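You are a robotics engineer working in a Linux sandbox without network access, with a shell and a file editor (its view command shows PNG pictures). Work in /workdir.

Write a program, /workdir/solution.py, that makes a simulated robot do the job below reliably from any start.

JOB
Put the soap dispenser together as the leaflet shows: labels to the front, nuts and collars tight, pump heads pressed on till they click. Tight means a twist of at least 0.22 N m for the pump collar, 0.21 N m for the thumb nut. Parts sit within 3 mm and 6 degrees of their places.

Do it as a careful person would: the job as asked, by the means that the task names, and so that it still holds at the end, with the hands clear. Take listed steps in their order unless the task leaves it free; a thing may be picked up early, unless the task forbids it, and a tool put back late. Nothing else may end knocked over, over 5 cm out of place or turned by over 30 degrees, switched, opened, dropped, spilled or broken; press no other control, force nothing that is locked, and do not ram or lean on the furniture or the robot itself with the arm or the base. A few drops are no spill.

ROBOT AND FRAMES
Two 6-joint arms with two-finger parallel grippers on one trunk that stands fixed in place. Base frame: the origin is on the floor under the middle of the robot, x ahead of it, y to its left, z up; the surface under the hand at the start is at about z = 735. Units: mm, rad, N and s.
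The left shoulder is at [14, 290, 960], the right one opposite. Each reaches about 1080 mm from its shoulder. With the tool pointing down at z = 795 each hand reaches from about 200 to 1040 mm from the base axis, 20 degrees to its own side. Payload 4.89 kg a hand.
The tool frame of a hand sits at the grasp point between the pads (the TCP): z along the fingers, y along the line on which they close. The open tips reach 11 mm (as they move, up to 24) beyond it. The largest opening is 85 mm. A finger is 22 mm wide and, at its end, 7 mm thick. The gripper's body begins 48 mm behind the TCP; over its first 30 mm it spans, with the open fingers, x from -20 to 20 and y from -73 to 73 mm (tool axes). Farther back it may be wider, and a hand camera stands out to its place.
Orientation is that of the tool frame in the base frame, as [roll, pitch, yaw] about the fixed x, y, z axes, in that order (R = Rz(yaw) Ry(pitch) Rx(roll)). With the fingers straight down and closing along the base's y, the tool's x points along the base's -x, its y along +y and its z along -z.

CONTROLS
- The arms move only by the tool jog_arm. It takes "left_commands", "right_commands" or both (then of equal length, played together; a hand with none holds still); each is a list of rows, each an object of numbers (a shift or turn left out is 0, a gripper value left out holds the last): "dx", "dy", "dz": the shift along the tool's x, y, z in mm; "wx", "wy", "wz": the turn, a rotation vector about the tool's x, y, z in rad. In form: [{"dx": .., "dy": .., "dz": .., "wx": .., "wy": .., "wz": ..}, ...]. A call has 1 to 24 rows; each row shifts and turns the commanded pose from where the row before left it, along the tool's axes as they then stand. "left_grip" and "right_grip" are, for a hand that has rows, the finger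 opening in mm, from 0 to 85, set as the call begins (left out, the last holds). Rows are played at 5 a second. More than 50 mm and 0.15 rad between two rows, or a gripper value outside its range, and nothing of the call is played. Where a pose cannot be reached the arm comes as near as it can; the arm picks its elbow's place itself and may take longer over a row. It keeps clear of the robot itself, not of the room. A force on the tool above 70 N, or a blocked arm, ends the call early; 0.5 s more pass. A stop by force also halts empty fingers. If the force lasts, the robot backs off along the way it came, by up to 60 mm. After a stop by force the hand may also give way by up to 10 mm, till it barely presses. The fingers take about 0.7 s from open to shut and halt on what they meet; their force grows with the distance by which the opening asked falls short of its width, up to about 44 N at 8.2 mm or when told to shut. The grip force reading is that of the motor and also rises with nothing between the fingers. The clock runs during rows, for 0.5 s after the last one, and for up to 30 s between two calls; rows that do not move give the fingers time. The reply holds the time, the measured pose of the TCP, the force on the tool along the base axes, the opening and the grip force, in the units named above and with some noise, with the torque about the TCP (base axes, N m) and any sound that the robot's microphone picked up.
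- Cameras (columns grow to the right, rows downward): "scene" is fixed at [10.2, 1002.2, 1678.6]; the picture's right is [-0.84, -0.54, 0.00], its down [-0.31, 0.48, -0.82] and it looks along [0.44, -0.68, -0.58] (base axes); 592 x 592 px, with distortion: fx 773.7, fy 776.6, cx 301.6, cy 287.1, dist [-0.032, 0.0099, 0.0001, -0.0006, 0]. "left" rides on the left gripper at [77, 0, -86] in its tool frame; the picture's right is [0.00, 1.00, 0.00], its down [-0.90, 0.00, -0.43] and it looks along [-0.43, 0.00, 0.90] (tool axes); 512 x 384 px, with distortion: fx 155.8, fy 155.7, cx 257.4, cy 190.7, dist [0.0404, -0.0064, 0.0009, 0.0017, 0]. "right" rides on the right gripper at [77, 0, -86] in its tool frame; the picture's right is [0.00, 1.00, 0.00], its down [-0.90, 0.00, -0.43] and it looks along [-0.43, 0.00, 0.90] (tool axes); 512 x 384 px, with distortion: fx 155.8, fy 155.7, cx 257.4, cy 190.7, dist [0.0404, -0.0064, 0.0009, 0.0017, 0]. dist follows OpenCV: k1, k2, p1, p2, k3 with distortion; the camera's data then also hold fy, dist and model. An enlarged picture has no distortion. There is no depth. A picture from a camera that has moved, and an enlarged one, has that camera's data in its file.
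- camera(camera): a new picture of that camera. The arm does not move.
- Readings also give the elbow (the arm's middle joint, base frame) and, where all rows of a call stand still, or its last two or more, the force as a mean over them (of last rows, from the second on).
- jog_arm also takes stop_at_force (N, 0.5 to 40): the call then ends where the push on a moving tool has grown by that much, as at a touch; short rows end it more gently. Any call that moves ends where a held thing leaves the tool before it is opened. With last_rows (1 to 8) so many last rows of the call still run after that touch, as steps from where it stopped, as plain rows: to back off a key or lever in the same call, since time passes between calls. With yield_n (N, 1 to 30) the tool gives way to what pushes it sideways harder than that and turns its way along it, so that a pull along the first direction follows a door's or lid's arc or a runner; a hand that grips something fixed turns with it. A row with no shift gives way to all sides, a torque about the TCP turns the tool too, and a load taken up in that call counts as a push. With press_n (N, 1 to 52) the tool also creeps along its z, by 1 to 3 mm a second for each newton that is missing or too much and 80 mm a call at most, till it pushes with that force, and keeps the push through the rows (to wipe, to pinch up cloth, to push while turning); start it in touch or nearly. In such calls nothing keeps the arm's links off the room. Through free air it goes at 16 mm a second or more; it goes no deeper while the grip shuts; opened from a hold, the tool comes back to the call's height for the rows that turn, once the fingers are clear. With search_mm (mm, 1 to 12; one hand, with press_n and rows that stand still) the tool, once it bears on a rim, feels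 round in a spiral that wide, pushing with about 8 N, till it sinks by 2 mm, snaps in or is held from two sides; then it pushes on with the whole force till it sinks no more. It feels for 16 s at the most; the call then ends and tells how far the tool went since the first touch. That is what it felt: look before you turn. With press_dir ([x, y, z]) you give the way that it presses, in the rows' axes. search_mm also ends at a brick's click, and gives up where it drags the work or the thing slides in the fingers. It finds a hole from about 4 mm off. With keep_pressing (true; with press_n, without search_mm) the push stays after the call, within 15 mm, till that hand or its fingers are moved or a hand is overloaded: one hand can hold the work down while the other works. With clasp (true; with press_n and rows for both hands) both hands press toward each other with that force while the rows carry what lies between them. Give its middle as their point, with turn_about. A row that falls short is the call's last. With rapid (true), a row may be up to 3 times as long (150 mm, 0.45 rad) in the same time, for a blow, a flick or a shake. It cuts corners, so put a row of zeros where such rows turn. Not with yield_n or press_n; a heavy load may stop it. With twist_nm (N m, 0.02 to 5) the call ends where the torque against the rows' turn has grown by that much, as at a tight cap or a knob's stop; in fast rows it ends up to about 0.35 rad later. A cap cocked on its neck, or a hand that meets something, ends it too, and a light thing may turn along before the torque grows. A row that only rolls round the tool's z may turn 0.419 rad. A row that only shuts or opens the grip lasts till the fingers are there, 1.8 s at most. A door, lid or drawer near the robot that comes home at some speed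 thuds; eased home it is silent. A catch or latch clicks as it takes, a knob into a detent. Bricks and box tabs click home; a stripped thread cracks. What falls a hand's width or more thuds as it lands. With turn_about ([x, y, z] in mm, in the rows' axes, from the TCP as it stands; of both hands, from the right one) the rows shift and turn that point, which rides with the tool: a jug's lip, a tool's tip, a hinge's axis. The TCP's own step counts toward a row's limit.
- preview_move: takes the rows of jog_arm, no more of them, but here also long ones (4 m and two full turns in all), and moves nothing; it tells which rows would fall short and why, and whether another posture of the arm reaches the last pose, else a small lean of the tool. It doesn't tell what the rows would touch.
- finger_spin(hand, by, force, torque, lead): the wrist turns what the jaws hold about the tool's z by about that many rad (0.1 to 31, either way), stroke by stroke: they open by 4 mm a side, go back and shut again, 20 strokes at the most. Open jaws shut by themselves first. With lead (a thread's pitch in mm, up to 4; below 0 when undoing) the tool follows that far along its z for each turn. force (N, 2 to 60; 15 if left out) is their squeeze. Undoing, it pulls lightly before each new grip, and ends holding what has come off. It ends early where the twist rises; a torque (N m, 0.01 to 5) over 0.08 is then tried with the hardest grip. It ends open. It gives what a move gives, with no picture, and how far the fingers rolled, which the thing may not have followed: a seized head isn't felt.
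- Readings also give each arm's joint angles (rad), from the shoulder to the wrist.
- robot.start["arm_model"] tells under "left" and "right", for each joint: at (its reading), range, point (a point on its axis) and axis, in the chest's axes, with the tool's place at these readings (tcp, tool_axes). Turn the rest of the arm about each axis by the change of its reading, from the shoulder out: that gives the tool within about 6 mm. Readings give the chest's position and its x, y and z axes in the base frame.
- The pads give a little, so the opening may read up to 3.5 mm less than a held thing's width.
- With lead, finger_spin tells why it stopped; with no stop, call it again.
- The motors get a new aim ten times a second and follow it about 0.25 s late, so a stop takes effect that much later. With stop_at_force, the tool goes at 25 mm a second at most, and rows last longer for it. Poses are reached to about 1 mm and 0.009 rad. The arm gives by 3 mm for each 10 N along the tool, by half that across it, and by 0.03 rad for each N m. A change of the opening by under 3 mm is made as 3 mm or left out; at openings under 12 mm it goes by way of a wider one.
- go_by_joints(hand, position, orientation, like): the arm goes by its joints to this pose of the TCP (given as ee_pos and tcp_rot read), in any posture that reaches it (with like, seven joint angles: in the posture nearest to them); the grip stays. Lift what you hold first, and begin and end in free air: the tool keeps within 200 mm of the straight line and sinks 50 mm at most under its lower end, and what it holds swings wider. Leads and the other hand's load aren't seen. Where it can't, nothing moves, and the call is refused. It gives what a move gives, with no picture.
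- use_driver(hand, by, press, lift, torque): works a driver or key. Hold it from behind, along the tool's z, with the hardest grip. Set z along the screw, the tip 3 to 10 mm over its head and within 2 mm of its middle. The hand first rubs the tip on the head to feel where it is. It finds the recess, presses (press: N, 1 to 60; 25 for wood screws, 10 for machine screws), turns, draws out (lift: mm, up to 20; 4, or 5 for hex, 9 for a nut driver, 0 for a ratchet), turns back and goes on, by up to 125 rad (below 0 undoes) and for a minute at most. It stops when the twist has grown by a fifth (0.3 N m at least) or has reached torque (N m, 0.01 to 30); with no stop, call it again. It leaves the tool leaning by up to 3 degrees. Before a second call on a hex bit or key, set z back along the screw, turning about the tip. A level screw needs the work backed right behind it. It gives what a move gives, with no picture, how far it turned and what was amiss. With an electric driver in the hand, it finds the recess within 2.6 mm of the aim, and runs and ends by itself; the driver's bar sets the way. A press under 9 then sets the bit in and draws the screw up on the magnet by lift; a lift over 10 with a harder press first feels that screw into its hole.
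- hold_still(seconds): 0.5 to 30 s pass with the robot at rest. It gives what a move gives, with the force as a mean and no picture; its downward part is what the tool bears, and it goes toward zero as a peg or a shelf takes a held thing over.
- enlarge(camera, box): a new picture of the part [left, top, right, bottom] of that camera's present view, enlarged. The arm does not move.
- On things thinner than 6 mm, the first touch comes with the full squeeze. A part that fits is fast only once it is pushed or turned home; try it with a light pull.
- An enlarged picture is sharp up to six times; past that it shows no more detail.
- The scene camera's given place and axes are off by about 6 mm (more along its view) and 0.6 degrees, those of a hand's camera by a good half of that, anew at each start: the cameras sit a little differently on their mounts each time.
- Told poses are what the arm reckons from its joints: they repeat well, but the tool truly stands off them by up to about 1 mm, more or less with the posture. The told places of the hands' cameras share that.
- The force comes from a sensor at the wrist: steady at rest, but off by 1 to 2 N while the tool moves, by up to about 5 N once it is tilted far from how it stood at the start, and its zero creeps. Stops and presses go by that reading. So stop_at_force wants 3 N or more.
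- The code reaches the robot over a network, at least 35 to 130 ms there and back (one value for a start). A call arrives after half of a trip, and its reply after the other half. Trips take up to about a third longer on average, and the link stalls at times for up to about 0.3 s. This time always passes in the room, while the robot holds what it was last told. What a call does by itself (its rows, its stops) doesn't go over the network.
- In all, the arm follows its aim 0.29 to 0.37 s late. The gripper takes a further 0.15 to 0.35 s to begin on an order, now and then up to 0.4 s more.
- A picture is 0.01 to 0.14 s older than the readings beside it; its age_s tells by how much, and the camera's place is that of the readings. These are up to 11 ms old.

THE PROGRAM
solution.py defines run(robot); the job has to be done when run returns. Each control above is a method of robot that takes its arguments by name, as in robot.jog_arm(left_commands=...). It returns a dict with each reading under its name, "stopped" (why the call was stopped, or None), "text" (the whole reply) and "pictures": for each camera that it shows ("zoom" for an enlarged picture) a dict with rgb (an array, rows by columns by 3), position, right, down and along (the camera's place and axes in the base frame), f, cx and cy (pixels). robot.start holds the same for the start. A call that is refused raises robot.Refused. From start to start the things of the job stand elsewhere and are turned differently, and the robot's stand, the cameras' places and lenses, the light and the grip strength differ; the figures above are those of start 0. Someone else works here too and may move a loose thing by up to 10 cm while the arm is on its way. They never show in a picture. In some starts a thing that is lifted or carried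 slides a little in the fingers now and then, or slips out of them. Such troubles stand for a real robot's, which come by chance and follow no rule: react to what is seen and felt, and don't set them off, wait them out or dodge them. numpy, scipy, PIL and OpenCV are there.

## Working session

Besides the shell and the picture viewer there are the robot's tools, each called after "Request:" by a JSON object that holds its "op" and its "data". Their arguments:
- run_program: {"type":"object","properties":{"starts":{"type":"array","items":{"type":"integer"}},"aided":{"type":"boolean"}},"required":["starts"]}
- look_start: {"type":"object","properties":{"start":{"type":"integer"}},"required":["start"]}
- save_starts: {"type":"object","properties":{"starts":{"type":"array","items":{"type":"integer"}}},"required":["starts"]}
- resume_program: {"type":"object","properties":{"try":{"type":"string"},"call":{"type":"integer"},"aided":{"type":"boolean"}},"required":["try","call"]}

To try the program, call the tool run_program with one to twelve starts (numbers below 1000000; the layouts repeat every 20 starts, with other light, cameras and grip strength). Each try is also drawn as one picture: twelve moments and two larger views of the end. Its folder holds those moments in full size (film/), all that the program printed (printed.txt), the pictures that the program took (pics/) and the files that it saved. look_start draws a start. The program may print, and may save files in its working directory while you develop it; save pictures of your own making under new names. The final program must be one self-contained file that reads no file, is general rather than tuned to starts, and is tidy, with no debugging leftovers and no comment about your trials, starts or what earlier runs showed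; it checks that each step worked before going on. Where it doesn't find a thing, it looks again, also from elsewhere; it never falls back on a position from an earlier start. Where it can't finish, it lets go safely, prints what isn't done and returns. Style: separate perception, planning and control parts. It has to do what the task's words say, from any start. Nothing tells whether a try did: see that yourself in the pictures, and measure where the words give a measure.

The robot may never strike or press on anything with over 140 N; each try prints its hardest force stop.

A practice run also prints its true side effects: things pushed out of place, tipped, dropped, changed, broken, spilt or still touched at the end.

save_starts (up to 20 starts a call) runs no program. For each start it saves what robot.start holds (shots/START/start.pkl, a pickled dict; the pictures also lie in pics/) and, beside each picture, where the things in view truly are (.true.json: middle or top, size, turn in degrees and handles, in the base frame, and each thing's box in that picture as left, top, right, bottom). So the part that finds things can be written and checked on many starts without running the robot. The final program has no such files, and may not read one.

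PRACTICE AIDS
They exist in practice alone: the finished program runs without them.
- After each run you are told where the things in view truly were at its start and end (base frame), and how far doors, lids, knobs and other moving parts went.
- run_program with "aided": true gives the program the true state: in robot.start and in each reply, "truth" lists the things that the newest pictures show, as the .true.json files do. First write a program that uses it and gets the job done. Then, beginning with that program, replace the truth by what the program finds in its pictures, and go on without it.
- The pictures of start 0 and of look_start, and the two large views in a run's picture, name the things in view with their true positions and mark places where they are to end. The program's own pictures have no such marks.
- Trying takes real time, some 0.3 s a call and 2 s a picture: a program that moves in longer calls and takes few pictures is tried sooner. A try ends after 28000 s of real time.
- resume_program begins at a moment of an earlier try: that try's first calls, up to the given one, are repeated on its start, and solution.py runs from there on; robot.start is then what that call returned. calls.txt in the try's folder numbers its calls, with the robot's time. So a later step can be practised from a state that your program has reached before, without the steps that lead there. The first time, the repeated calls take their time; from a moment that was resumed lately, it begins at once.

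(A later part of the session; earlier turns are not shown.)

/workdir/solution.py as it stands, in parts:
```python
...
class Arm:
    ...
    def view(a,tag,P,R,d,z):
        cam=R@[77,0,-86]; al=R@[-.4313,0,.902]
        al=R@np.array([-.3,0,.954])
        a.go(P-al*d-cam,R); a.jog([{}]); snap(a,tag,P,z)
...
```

View /workdir/viz/a.png

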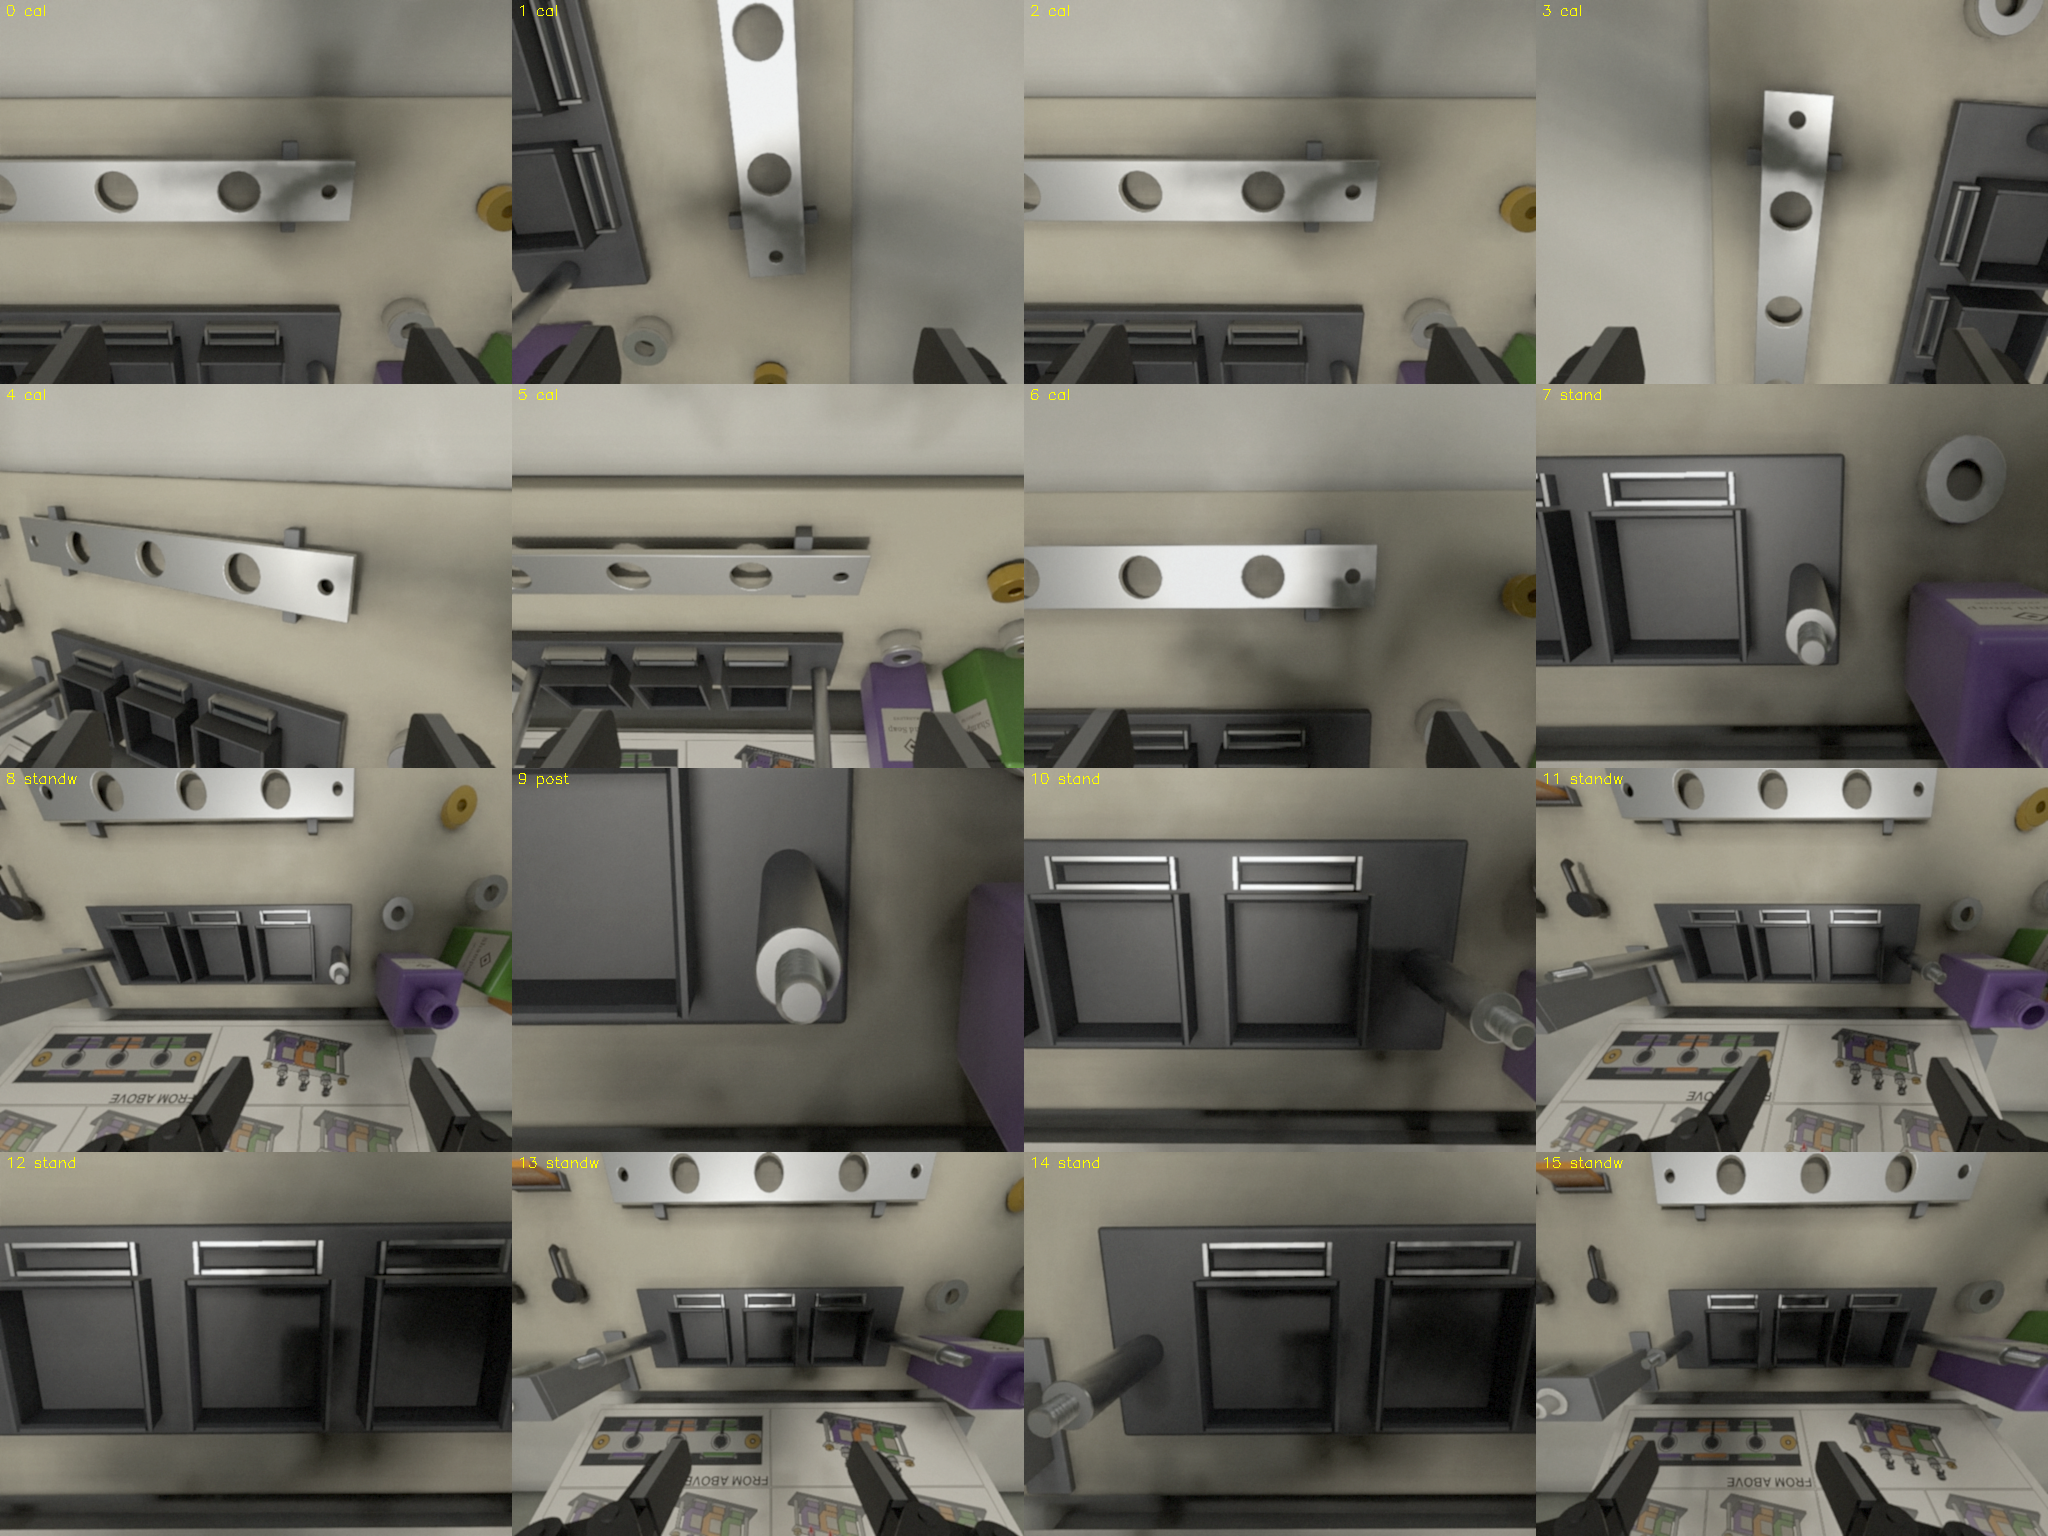

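View /workdir/viz/b.png

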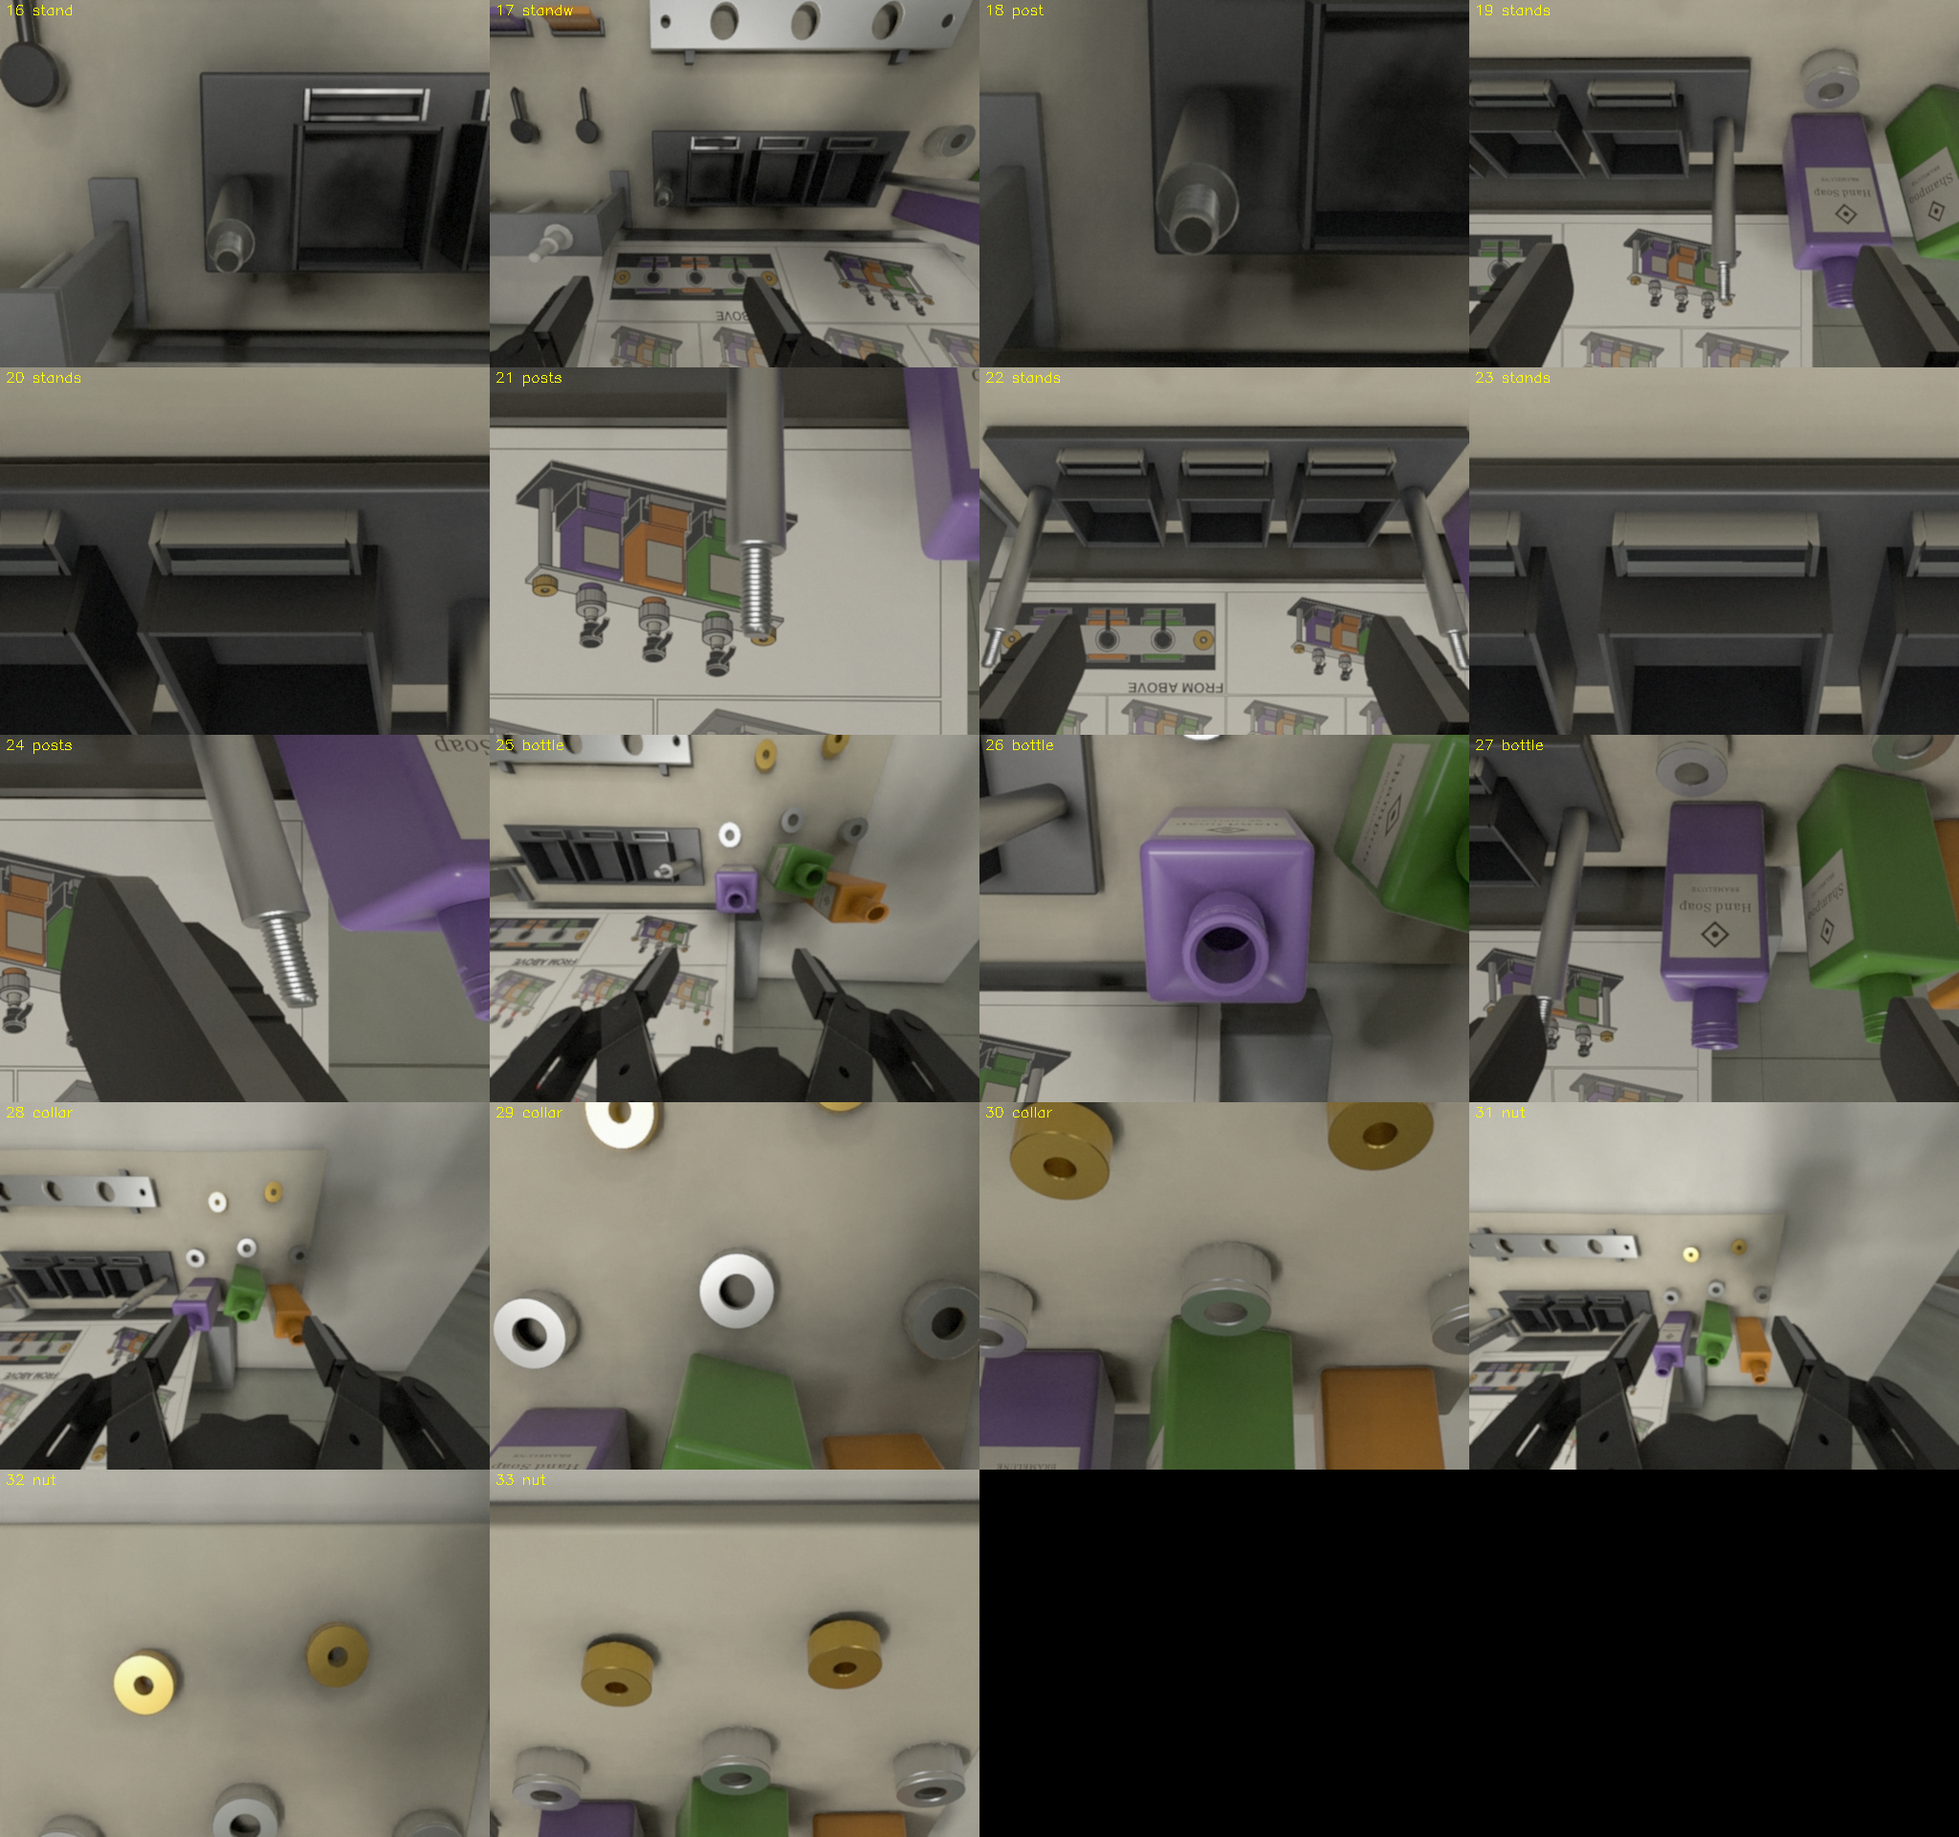

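View /workdir/viz/c.png

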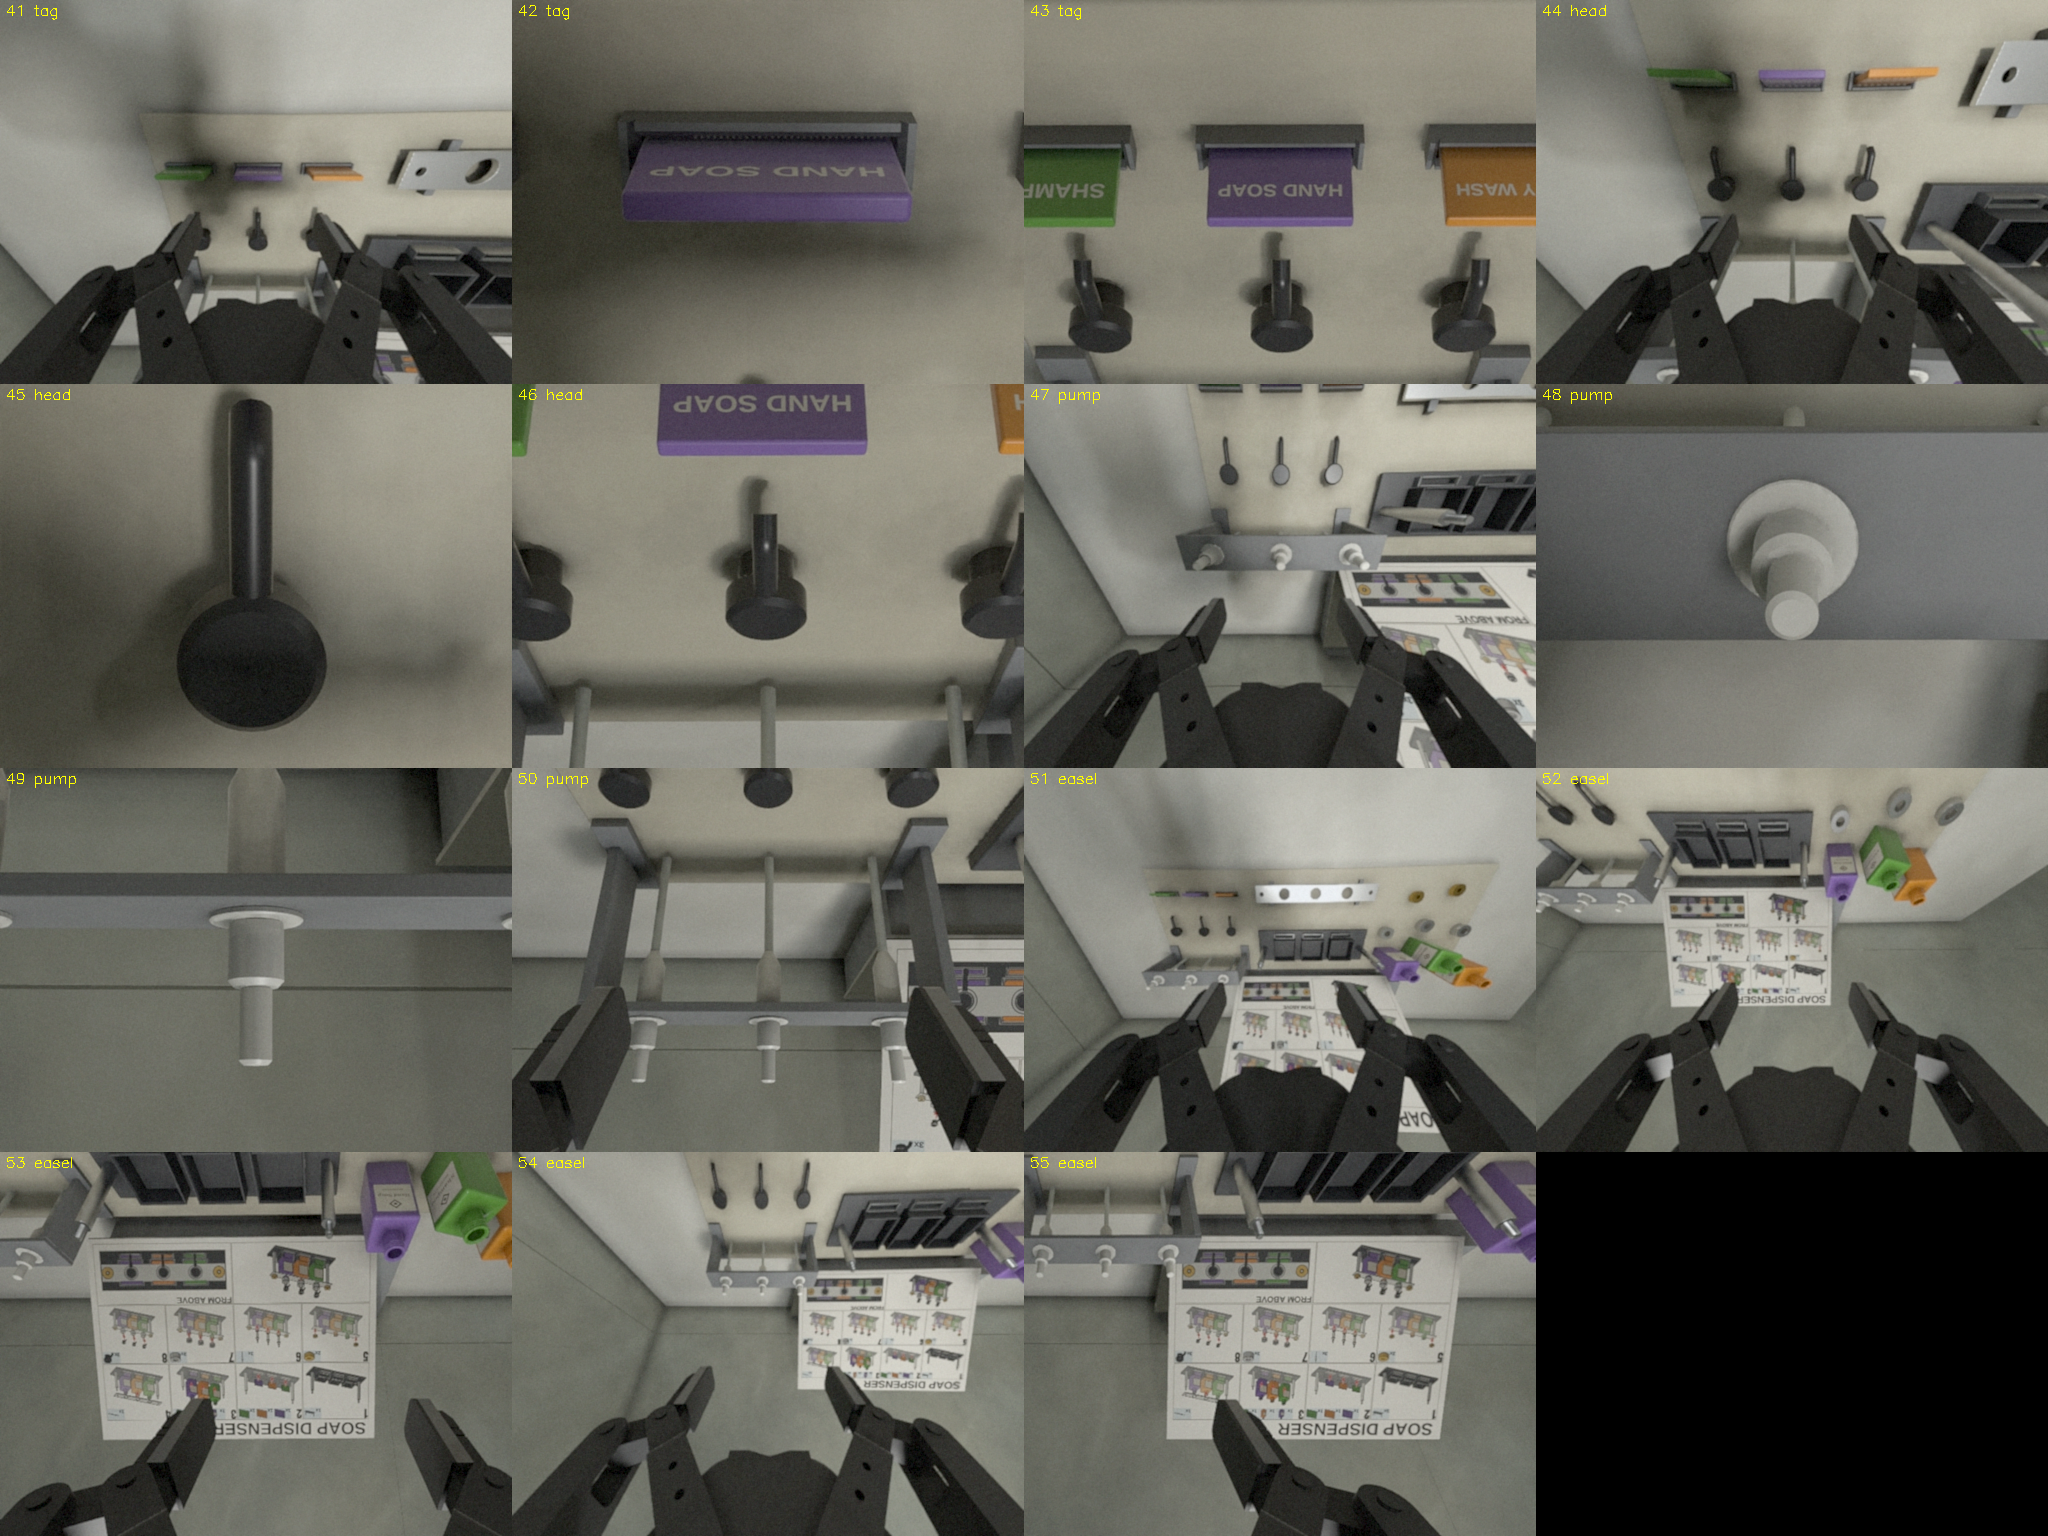

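```bash
cd /workdir; mkdir -p src; cat > src/10_geometry.py <<'E'
import itertools
from functools import cached_property, lru_cache

import cv2
import numpy as np
from scipy.spatial.transform import Rotation

# =============================================================================
# Geometry: poses are 4x4 matrices; lengths are in mm, angles in rad
# =============================================================================

X, Y, Z = np.eye(3)
DEG = np.pi / 180


def shift(x, y=None, z=None):
    pose = np.eye(4)
    pose[:3, 3] = x if y is None else (x, y, z)
    return pose


def turn(vector):
    pose = np.eye(4)
    pose[:3, :3] = cv2.Rodrigues(np.asarray(vector, float))[0]
    return pose


def turn_of(pose):
    return Rotation.from_matrix(pose[:3, :3]).as_rotvec()


def inverse(pose):
    back = np.eye(4)
    back[:3, :3] = pose[:3, :3].T
    back[:3, 3] = -pose[:3, 3] @ pose[:3, :3]
    return back


def origin(pose):
    return pose[:3, 3].copy()


def placed(pose, point):
    """The same orientation at another point."""
    return shift(np.asarray(point) - origin(pose)) @ pose


def apply(pose, points):
    return np.asarray(points, float) @ pose[:3, :3].T + pose[:3, 3]


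def length(vectors):
    return np.linalg.norm(vectors, axis=-1)


def unit(vectors):
    return vectors / np.maximum(length(vectors), 1e-9)[..., None]


def dot(a, b):
    return (a * b).sum(-1)


def heading(vector):
    return float(np.arctan2(vector[1], vector[0]))


def wrap(angle):
    return (angle + np.pi) % (2 * np.pi) - np.pi


def angle_between(a, b):
    return float(np.arctan2(length(np.cross(a, b)), np.dot(a, b)))


def swing(a, b):
    """The shortest turn that takes direction a to direction b."""
    axis = np.cross(a, b)
    if length(axis) < 1e-6:
        axis = np.cross(a, X if abs(a[0]) < 0.9 else Y)
    return turn(unit(axis) * angle_between(a, b))


def between(a, b, share):
    """The pose at that share of the straight way from a to b."""
    return placed(a @ turn(share * turn_of(inverse(a) @ b)), origin(a) + share * (origin(b) - origin(a)))


def gap(a, b):
    """Distance and angle between two poses."""
    return float(length(origin(a) - origin(b))), float(length(turn_of(inverse(a) @ b)))


def spaced(size, spacing):
    """Evenly spread stations along a stretch that is centred on zero."""
    count = max(1, int(size / spacing + 0.437))
    return ((np.arange(count) + 0.5) / count - 0.5) * size


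def edge_rows(points, tangents, first, second, fillet=0.0, side=0.0):
    """Edge samples: point, tangent, normals of the two faces, fillet radius, side (of a rod's flank)."""
    count = len(points)
    vectors = [np.broadcast_to(v, (count, 3)) for v in (points, tangents, first, second)]
    return np.column_stack(vectors + [np.full(count, fillet), np.full(count, side)])


def circle_rows(centre, radius, facing, spacing, hole=False, fillet=0.0):
    """The rim of a disc, or of a hole, whose flat face looks along +z (facing 1) or -z (-1)."""
    angles = spaced(2 * np.pi, min(spacing / radius, 0.4))
    radial = np.column_stack([np.cos(angles), np.sin(angles), 0 * angles])
    face = facing * Z
    return edge_rows(centre + radius * radial, np.cross(Z, radial), face, face if hole else radial, fillet)


def slab(start, step, half):
    """Where rays enter and leave the stretch -half..half."""
    step = np.where(np.abs(step) < 1e-9, 1e-9, step)
    a, b = (-half - start) / step, (half - start) / step
    return np.minimum(a, b), np.maximum(a, b)


class Box:
    def __init__(self, centre, size, fillet=0.0, lean=(0, 0, 0)):
        self.frame = shift(centre) @ turn(lean)
        self.half = np.asarray(size, float) / 2
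        self.fillet = fillet

    def edges(self, spacing):
        rows = []
        for (along, u, v), su, sv in itertools.product(((X, Y, Z), (Y, Z, X), (Z, X, Y)), (-1, 1), (-1, 1)):
            stations = spaced(2 * (self.half @ along - self.fillet), spacing)
            points = np.outer(stations, along) + (su * u + sv * v) * self.half
            rows.append(edge_rows(points, along, su * u, sv * v, self.fillet))
        return np.vstack(rows)

    def span(self, start, step, grown):
        enter, leave = slab(start, step, self.half + grown - 0.3 * self.fillet)
        return enter.max(-1), leave.min(-1)

    def distance(self, points):
        beyond = np.abs(points) - self.half
        return length(np.maximum(beyond, 0)) + np.minimum(beyond.max(-1), 0)


class Rod:
    def __init__(self, a, b, radius, fillet=0.0, rims=(-1, 1)):
        a, b = np.asarray(a, float), np.asarray(b, float)
        self.frame = shift((a + b) / 2) @ swing(Z, unit(b - a))
        self.half = np.array([radius, radius, length(b - a) / 2])
        self.fillet, self.rims = fillet, rims

    def edges(self, spacing):
        radius, _, half = self.half
        axis = np.outer(spaced(2 * (half - self.fillet), spacing), Z)
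        flanks = [edge_rows(axis, Z, 0, 0, radius, side) for side in (-1, 1)]
        rims = [circle_rows(end * half * Z, radius, end, spacing, fillet=self.fillet) for end in self.rims]
        return np.vstack(flanks + rims)

    def span(self, start, step, grown):
        radius, _, half = self.half + grown - 0.3 * self.fillet
        enter, leave = slab(start[:, 2], step[:, 2], half)
        pace = dot(step[:, :2], step[:, :2]) + 1e-12
        nearest = -dot(start[:, :2], step[:, :2]) / pace
        room = nearest ** 2 - (dot(start[:, :2], start[:, :2]) - radius ** 2) / pace
        reach = np.where(room > 0, np.sqrt(np.abs(room)), -1.0)
        return np.maximum(enter, nearest - reach), np.minimum(leave, nearest + reach)

    def distance(self, points):
        beyond = np.stack([length(points[..., :2]), np.abs(points[..., 2])], -1) - self.half[1:]
        return length(np.maximum(beyond, 0)) + np.minimum(beyond.max(-1), 0)


def disc(radius, low, high, x=0.0, y=0.0, **options):
    return Rod((x, y, low), (x, y, high), radius, **options)


class Shape:
    """A rigid body made of boxes and rods, with further edges (marks) such as the rims of holes."""

    def __init__(self, solids, spacing=4.0, marks=()):
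        self.solids, self.spacing, self.marks = solids, spacing, list(marks)

    @cached_property
    def rows(self):
        rows = []
        for solid in self.solids:
            own = solid.edges(self.spacing)
            own[:, :12] = (own[:, :12].reshape(-1, 3) @ solid.frame[:3, :3].T).reshape(-1, 12)
            own[:, :3] += origin(solid.frame)
            rows.append(own)
        return np.vstack(rows + self.marks)

    @cached_property
    def bounds(self):
        signs = np.array(list(itertools.product((-1, 1), repeat=3)))
        corners = np.vstack([apply(solid.frame, signs * solid.half) for solid in self.solids])
        return corners.min(0), corners.max(0)

    @cached_property
    def middle(self):
        return np.mean(self.bounds, axis=0)

    @cached_property
    def radius(self):
        return float(length(self.bounds[1] - self.middle))

    def hides(self, points, eye, grown=-0.15):
        """Which of the points this shape covers, as seen from the eye."""
        hidden = np.zeros(len(points), bool)
        for solid in self.solids:
            axes = solid.frame[:3, :3]
            enter, leave = solid.span((points - solid.frame[:3, 3]) @ axes, (eye - points) @ axes, grown)
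            hidden |= (enter < leave) & (leave > 0) & (enter < 1)
        return hidden

    def distance(self, points):
        return np.min([s.distance((points - s.frame[:3, 3]) @ s.frame[:3, :3]) for s in self.solids], axis=0)

    def contours(self, eye):
        """Edge samples as seen from the eye: points, outward directions and whether each is in sight."""
        points, tangents, first, second = (self.rows[:, i:i + 3] for i in (0, 3, 6, 9))
        fillet, side = self.rows[:, 12], self.rows[:, 13]
        core = points - fillet[:, None] * (first + second)
        sight = eye - core
        across = unit(np.cross(tangents, sight))
        across *= np.where(side != 0, side, np.where(dot(across, first + second) < 0, -1, 1))[:, None]
        bulge = fillet / np.maximum(length(np.cross(tangents, sight)), 1e-6)
        toward = unit(sight - dot(sight, tangents)[:, None] * tangents)
        outward = across * np.sqrt(np.maximum(1 - bulge ** 2, 0))[:, None] + toward * bulge[:, None]
        points = core + fillet[:, None] * outward
        front = dot(sight, first) > fillet, dot(sight, second) > fillet
        shown = np.where(side != 0, bulge < 0.9, np.where(fillet > 0, front[0] ^ front[1], front[0] | front[1]))
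        shown[shown] = ~self.hides(points[shown], eye)
        return points, outward, shown
E
cat > dev/vcore.py <<'E'
exec(open('/workdir/src/10_geometry.py').read())
import pickle
PIX=0.0
class View:
    def __init__(s,pic,mount=np.eye(4),covers=()):
        s.rgb=pic['rgb']; s.f=pic['f']; s.c=np.array([pic['cx'],pic['cy']])-PIX
        u,_,vt=np.linalg.svd(np.column_stack([pic['right'],pic['down'],pic['along']]))
        s.told=shift(pic['position']); s.told[:3,:3]=u@vt; s.pose=s.told@mount; s.covers=covers
        im=cv2.GaussianBlur(s.rgb.astype(np.float32),(0,0),0.8)
        s.gx=cv2.Sobel(im,cv2.CV_32F,1,0)/8; s.gy=cv2.Sobel(im,cv2.CV_32F,0,1)/8
    def project(s,P):
        L=apply(inverse(s.pose),P); return L[...,:2]/L[...,2:]*s.f+s.c
    def ray(s,u): return s.pose[:3,:3]@np.r_[(np.array(u)-s.c)/s.f,1]
    def plane(s,u,z): r=s.ray(u); return origin(s.pose)+r*(z-s.pose[2,3])/r[2]
    def outline(s,shape,T):
        P,o,sh=shape.contours(apply(inverse(T),origin(s.pose))); P=apply(T,P); o=o@T[:3,:3].T
        u=s.project(P); n=unit((o@s.pose[:3,:3])[:,:2])
        sh&=(u>4).all(1)&(u<np.array(s.rgb.shape[1::-1])-5).all(1)
        for c,Tc in s.covers: sh&=~c.hides(apply(inverse(Tc),P),apply(inverse(Tc),origin(s.pose)),3)
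        return P,u,n,sh
    def seek(s,u,n,r):
        k=np.arange(-r-.5,r+.51,.5); m=(u[:,None]+n[:,None]*k[None,:,None]).astype(np.float32)
        g=cv2.remap(s.gx,m,None,cv2.INTER_CUBIC)*n[:,None,:1]+cv2.remap(s.gy,m,None,cv2.INTER_CUBIC)*n[:,None,1:]
        g=length(g); a,b,c=g[:,:-2],g[:,1:-1],g[:,2:]
        sc=np.where((b>a)&(b>=c),b**.5,0)*np.exp(-.5*(k[1:-1]/r)**2); j=sc.argmax(1); i=np.arange(len(u))
        a,b,c=a[i,j],b[i,j],c[i,j]
        return k[1:-1][j]+.25*(a-c)/np.minimum(a-2*b+c,-1e-6)*(sc[i,j]>0), (sc[i,j]>0)*b**2/(b**2+9)
def draw(v,items,z=2,g=.7):
    im=cv2.resize((255*(v.rgb[:,:,::-1]/255.)**g).astype(np.uint8),None,fx=z,fy=z,interpolation=cv2.INTER_CUBIC)
    for shape,T in items:
        P,u,n,sh=v.outline(shape,T)
        for p in u[sh]: cv2.circle(im,tuple(np.round(((p+.5)*z-.5)*16).astype(int)),16,(0,0,255),-1,cv2.LINE_AA,4)
    return im
def mont(ims,name,cols=2):
    ims=list(ims)
    while len(ims)%cols: ims.append(ims[0]*0)
    cv2.imwrite(name,np.vstack([np.hstack(ims[i:i+cols]) for i in range(0,len(ims),cols)]))
def tw(x): return shift(x[:3])@turn(np.array(x[3:6])/100)
def genfit(scene,x,sig,radii=(12,8,6,4,3,2,2,2)):
    """scene(x)-> list of (view,shape,T) with view.pose set"""
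    x=np.array(x,float); x0=x.copy(); sig=np.array(sig,float)
    for r in radii:
        base=[]
        for v,s,T in scene(x):
            P,u,n,sh=v.outline(s,T)
            d,w=v.seek(u[sh],n[sh],r) if sh.any() else (np.zeros(0),np.zeros(0)); base.append((u[sh],n[sh],sh,d,w))
        J=[]
        for k in range(len(x)):
            y=x.copy(); y[k]+=1e-5
            J.append(np.concatenate([dot(v.outline(s,T)[1][b[2]]-b[0],b[1])/1e-5 for (v,s,T),b in zip(scene(y),base)]))
        J=np.array(J).T; d=np.concatenate([b[3] for b in base]); w0=np.concatenate([b[4] for b in base]); dx=np.zeros(len(x))
        for it in range(8):
            e=d-J@dx; w=w0/(1+(e/max(r/(1+it),.5))**2)**2
            H=J.T@(J*w[:,None])+np.diag(1/sig**2); dx=np.linalg.solve(H,J.T@(w*d)-(x-x0)/sig**2)
        x+=dx
    scene(x)
    return x,np.sqrt(np.diag(np.linalg.inv(H)))*.5,[round(float(np.mean((np.abs(b[3])<.7)*b[4])),2) for b in base if len(b[3])]
def fingers(w): 
    tip=11+np.sqrt(57.15**2-(w/2-4.9)**2)-43.04
    return Shape([Box((0,s*(w/2+6),tip-40),(22,12,80)) for s in (-1,1)])
def load(f):
    D=pickle.load(open(f,'rb'))
    for d in D:
        T=shift(d['p']); T[:3,:3]=d['R']; d['T']=T; d['v']=View(d['pic'],covers=[(fingers(d['w']),T)])
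    return D
np.set_printoptions(precision=2,suppress=True,linewidth=180)
E
cat > dev/meas1.py <<'E'
exec(open('/workdir/dev/vcore.py').read())
D=load('runs/005_start5/data.pkl')
# pixel convention: compare a wide and a narrow zoom from the same pose
for a,b in ((7,8),(10,11),(12,13),(14,15),(16,17)):
    va,vb=D[a]['v'],D[b]['v']
    yy,xx=np.mgrid[:384,:512]; rays=np.dstack([(xx-va.c[0])/va.f,(yy-va.c[1])/va.f,np.ones_like(xx)])*300
    u=vb.project(apply(va.pose,rays)).astype(np.float32)
    wb=cv2.remap(vb.rgb.mean(2).astype(np.float32),u,None,cv2.INTER_CUBIC); wa=cv2.GaussianBlur(va.rgb.mean(2).astype(np.float32),(0,0),2)
    M=np.eye(2,3,dtype=np.float32); _,M=cv2.findTransformECC(wa,wb,M,cv2.MOTION_TRANSLATION)
    print(M[:,2], 'expected if edge-origin', -(va.f/vb.f-1)*.5)
E
python3 dev/meas1.py
```

```text
[-0.75 -0.75] expected if edge-origin -0.8127984718242596
[-0.47 -0.52] expected if edge-origin -0.8140535372848947
[-0.67 -0.44] expected if edge-origin -0.8159406414552417
[-0.71 -0.36] expected if edge-origin -0.8121718377088305
[-0.63 -0.87] expected if edge-origin -0.8110104861773118
```

```bash
cd /workdir; sed -i 's/^PIX=0.0/PIX=0.5/' dev/vcore.py; cat > dev/meas2.py <<'E'
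exec(open('/workdir/dev/vcore.py').read())
D=load('runs/005_start5/data.pkl')
def bar(pitch=75,post=132,R=14,r=5):
    marks=[circle_rows(np.array([x,0,5.]),rr,1,3,hole=True) for x,rr in ((-post,r),(-pitch,R),(0,R),(pitch,R),(post,r))]
    return Shape([Box((0,0,2.5),(300,40,5))],5,marks)
v=D[0]['v']; print([v.plane(u,762) for u in ((117,191),(239,191),(329,191))])
M={}
for side,ids in (('left',range(0,7)),('right',range(34,41))):
    def scene(x):
        T=shift(551,-15,757)@turn(-90*DEG*Z)@tw(x[:6]); s=bar(*x[12:])
        for i in ids: D[i]['v'].pose=D[i]['v'].told@tw(x[6:12])
        return [(D[i]['v'],s,T) for i in ids]
    x,sd,q=genfit(scene,[0]*12+[75,132,14,5],[3]*3+[.5,.5,2]+[4]*3+[1]*3+[2]*4,(16,16,12,12,8,6,4,3,2,2,2))
    print(side,x,'\n',sd,q); M[side]=tw(x[6:12])
    mont([draw(v,[(s,T)],1) for v,s,T in scene(x)][:6],f'viz/{side}.png',3)
pickle.dump(M,open('dev/M5.pkl','wb'))
E
python3 dev/meas2.py
```

```text
[array([552.19, -16.77, 762.  ]), array([552.16,  63.01, 762.  ]), array([552.13, 121.85, 762.  ])]
left [  0.17  -0.59  -0.61  -0.27  -0.13   0.32   1.21  -1.65   6.52   0.79  -0.46  -0.17  78.2  135.48  13.65   4.85] 
 [0.04 0.16 0.1  0.18 0.11 0.17 0.25 0.24 0.13 0.09 0.09 0.18 0.05 0.07 0.02 0.04] [0.73, 0.89, 0.76, 0.77, 0.63, 0.76, 0.87]
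right [  0.13  -0.32  -0.74  -0.24   0.08   1.02   1.14   1.55  -0.26  -0.47  -0.05  -0.35  78.17 135.39  13.67   4.79] 
 [0.04 0.16 0.1  0.18 0.11 0.18 0.24 0.25 0.13 0.09 0.09 0.19 0.05 0.07 0.02 0.04] [0.76, 0.86, 0.72, 0.9, 0.62, 0.81, 0.93]
```

View /workdir/viz/right.png

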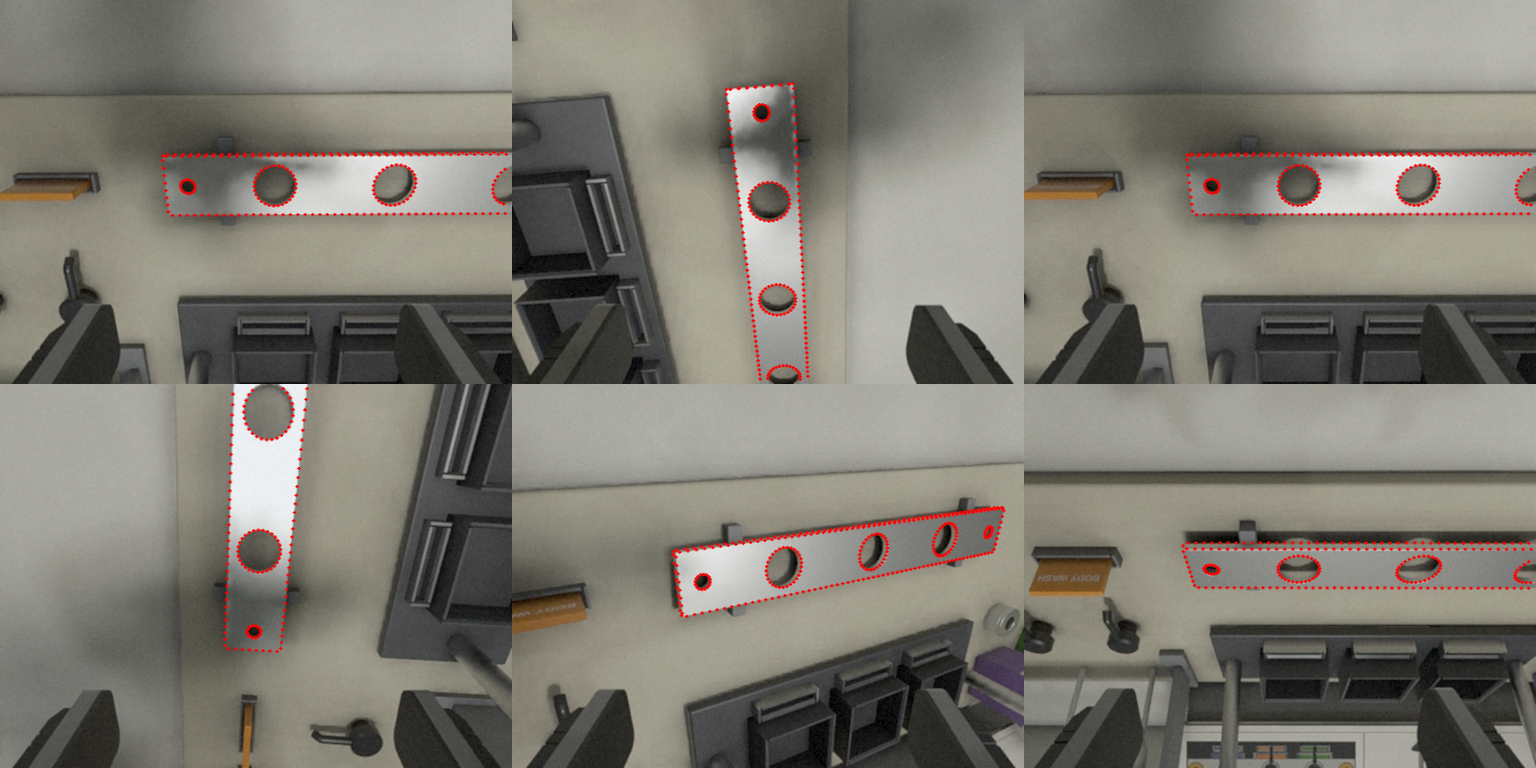

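```bash
cd /workdir; cat > dev/meas3.py <<'E'
exec(open('/workdir/dev/vcore.py').read())
D=load('runs/005_start5/data.pkl')
def bar(pitch=78,post=135,R=13.7,r=4.8):
    marks=[circle_rows(np.array([x,0,5.]),rr,1,3,hole=True) for x,rr in ((-post,r),(-pitch,R),(0,R),(pitch,R),(post,r))]
    return Shape([Box((0,0,2.5),(300,40,5))],5,marks)
BAR=bar()
names='oy L W t pw ph sy sw sd sh pr pz sr sz'.split()
def stand(oy,L,W,t,pw,ph,sy,sw,sd,sh,pr,pz,sr,sz):
    S=[Box((0,oy,t/2),(L,W,t),1.0)]
    for x in (-78,0,78):
        S+=[Box((x,0,(t+ph)/2),(pw,pw,ph-t)),Box((x,sy,(t+sh)/2),(sw,sd,sh-t))]
    for x in (-135,135): S+=[disc(pr,t,pz,x,rims=(1,)),disc(sr,pz,sz,x,fillet=1,rims=(1,))]
    return Shape(S,4)
ids=[7,9,10,12,13,14,16,18,19,20,21,22,23,24]
def scene(x):
    T=shift(551,-15,757)@turn(-90*DEG*Z)@tw(x[:6])
    for d in D[:34]: d['v'].pose=d['v'].told@tw(x[6:12])
    Ts=shift(701,-14,747)@turn(-90*DEG*Z)@tw(x[12:18]); s=stand(*x[18:])
    return [(D[i]['v'],BAR,T) for i in range(7)]+[(D[i]['v'],s,Ts) for i in ids]
x0=[0,0,0,0,0,.4, 1.2,-1.6,6,.8,-.46,-.17, 0,0,0,0,0,.4, -10,304,94,8,62,34,-41,53,13,19,8,117,4,138]
x,sd,q=genfit(scene,x0,[3]*3+[.5,.5,2]+[4]*3+[1]*3+[3]*3+[.5,.5,2]+[2]*14,(12,12,8,8,6,4,3,2,2,2))
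print(x[:18],'\n',sd[:18],q); print(dict(zip(names,x[18:].round(2).tolist())))
S=scene(x); mont([draw(v,[(s,T)],1.5) for v,s,T in [S[7+ids.index(i)] for i in (10,18,20,21)]],'viz/a.png',2)
M=pickle.load(open('dev/M5.pkl','rb')); M['left']=tw(x[6:12]); pickle.dump(M,open('dev/M5.pkl','wb'))
E
time python3 dev/meas3.py
```

```text
[-0.02 -0.2  -0.78 -0.21 -0.15  0.75  1.51 -2.76  7.7   0.46 -0.54 -0.5   0.04 -5.36 -0.49  0.15 -0.05  0.64] 
 [0.03 0.03 0.05 0.17 0.05 0.03 0.06 0.16 0.06 0.06 0.02 0.01 0.03 0.04 0.04 0.07 0.02 0.01] [0.69, 0.89, 0.69, 0.69, 0.61, 0.75, 0.88, 0.77, 0.69, 0.53, 0.78, 0.56, 0.65, 0.69, 0.63, 0.68, 0.64, 0.54, 0.68, 0.67, 0.79]
{'oy': -5.2, 'L': 303.56, 'W': 93.45, 't': 12.33, 'pw': 61.51, 'ph': 42.2, 'sy': -37.61, 'sw': 53.71, 'sd': 10.7, 'sh': 24.21, 'pr': 7.55, 'pz': 117.49, 'sr': 3.04, 'sz': 138.26}
real	0m12.697s
user	0m13.651s
sys	0m0.276s
```

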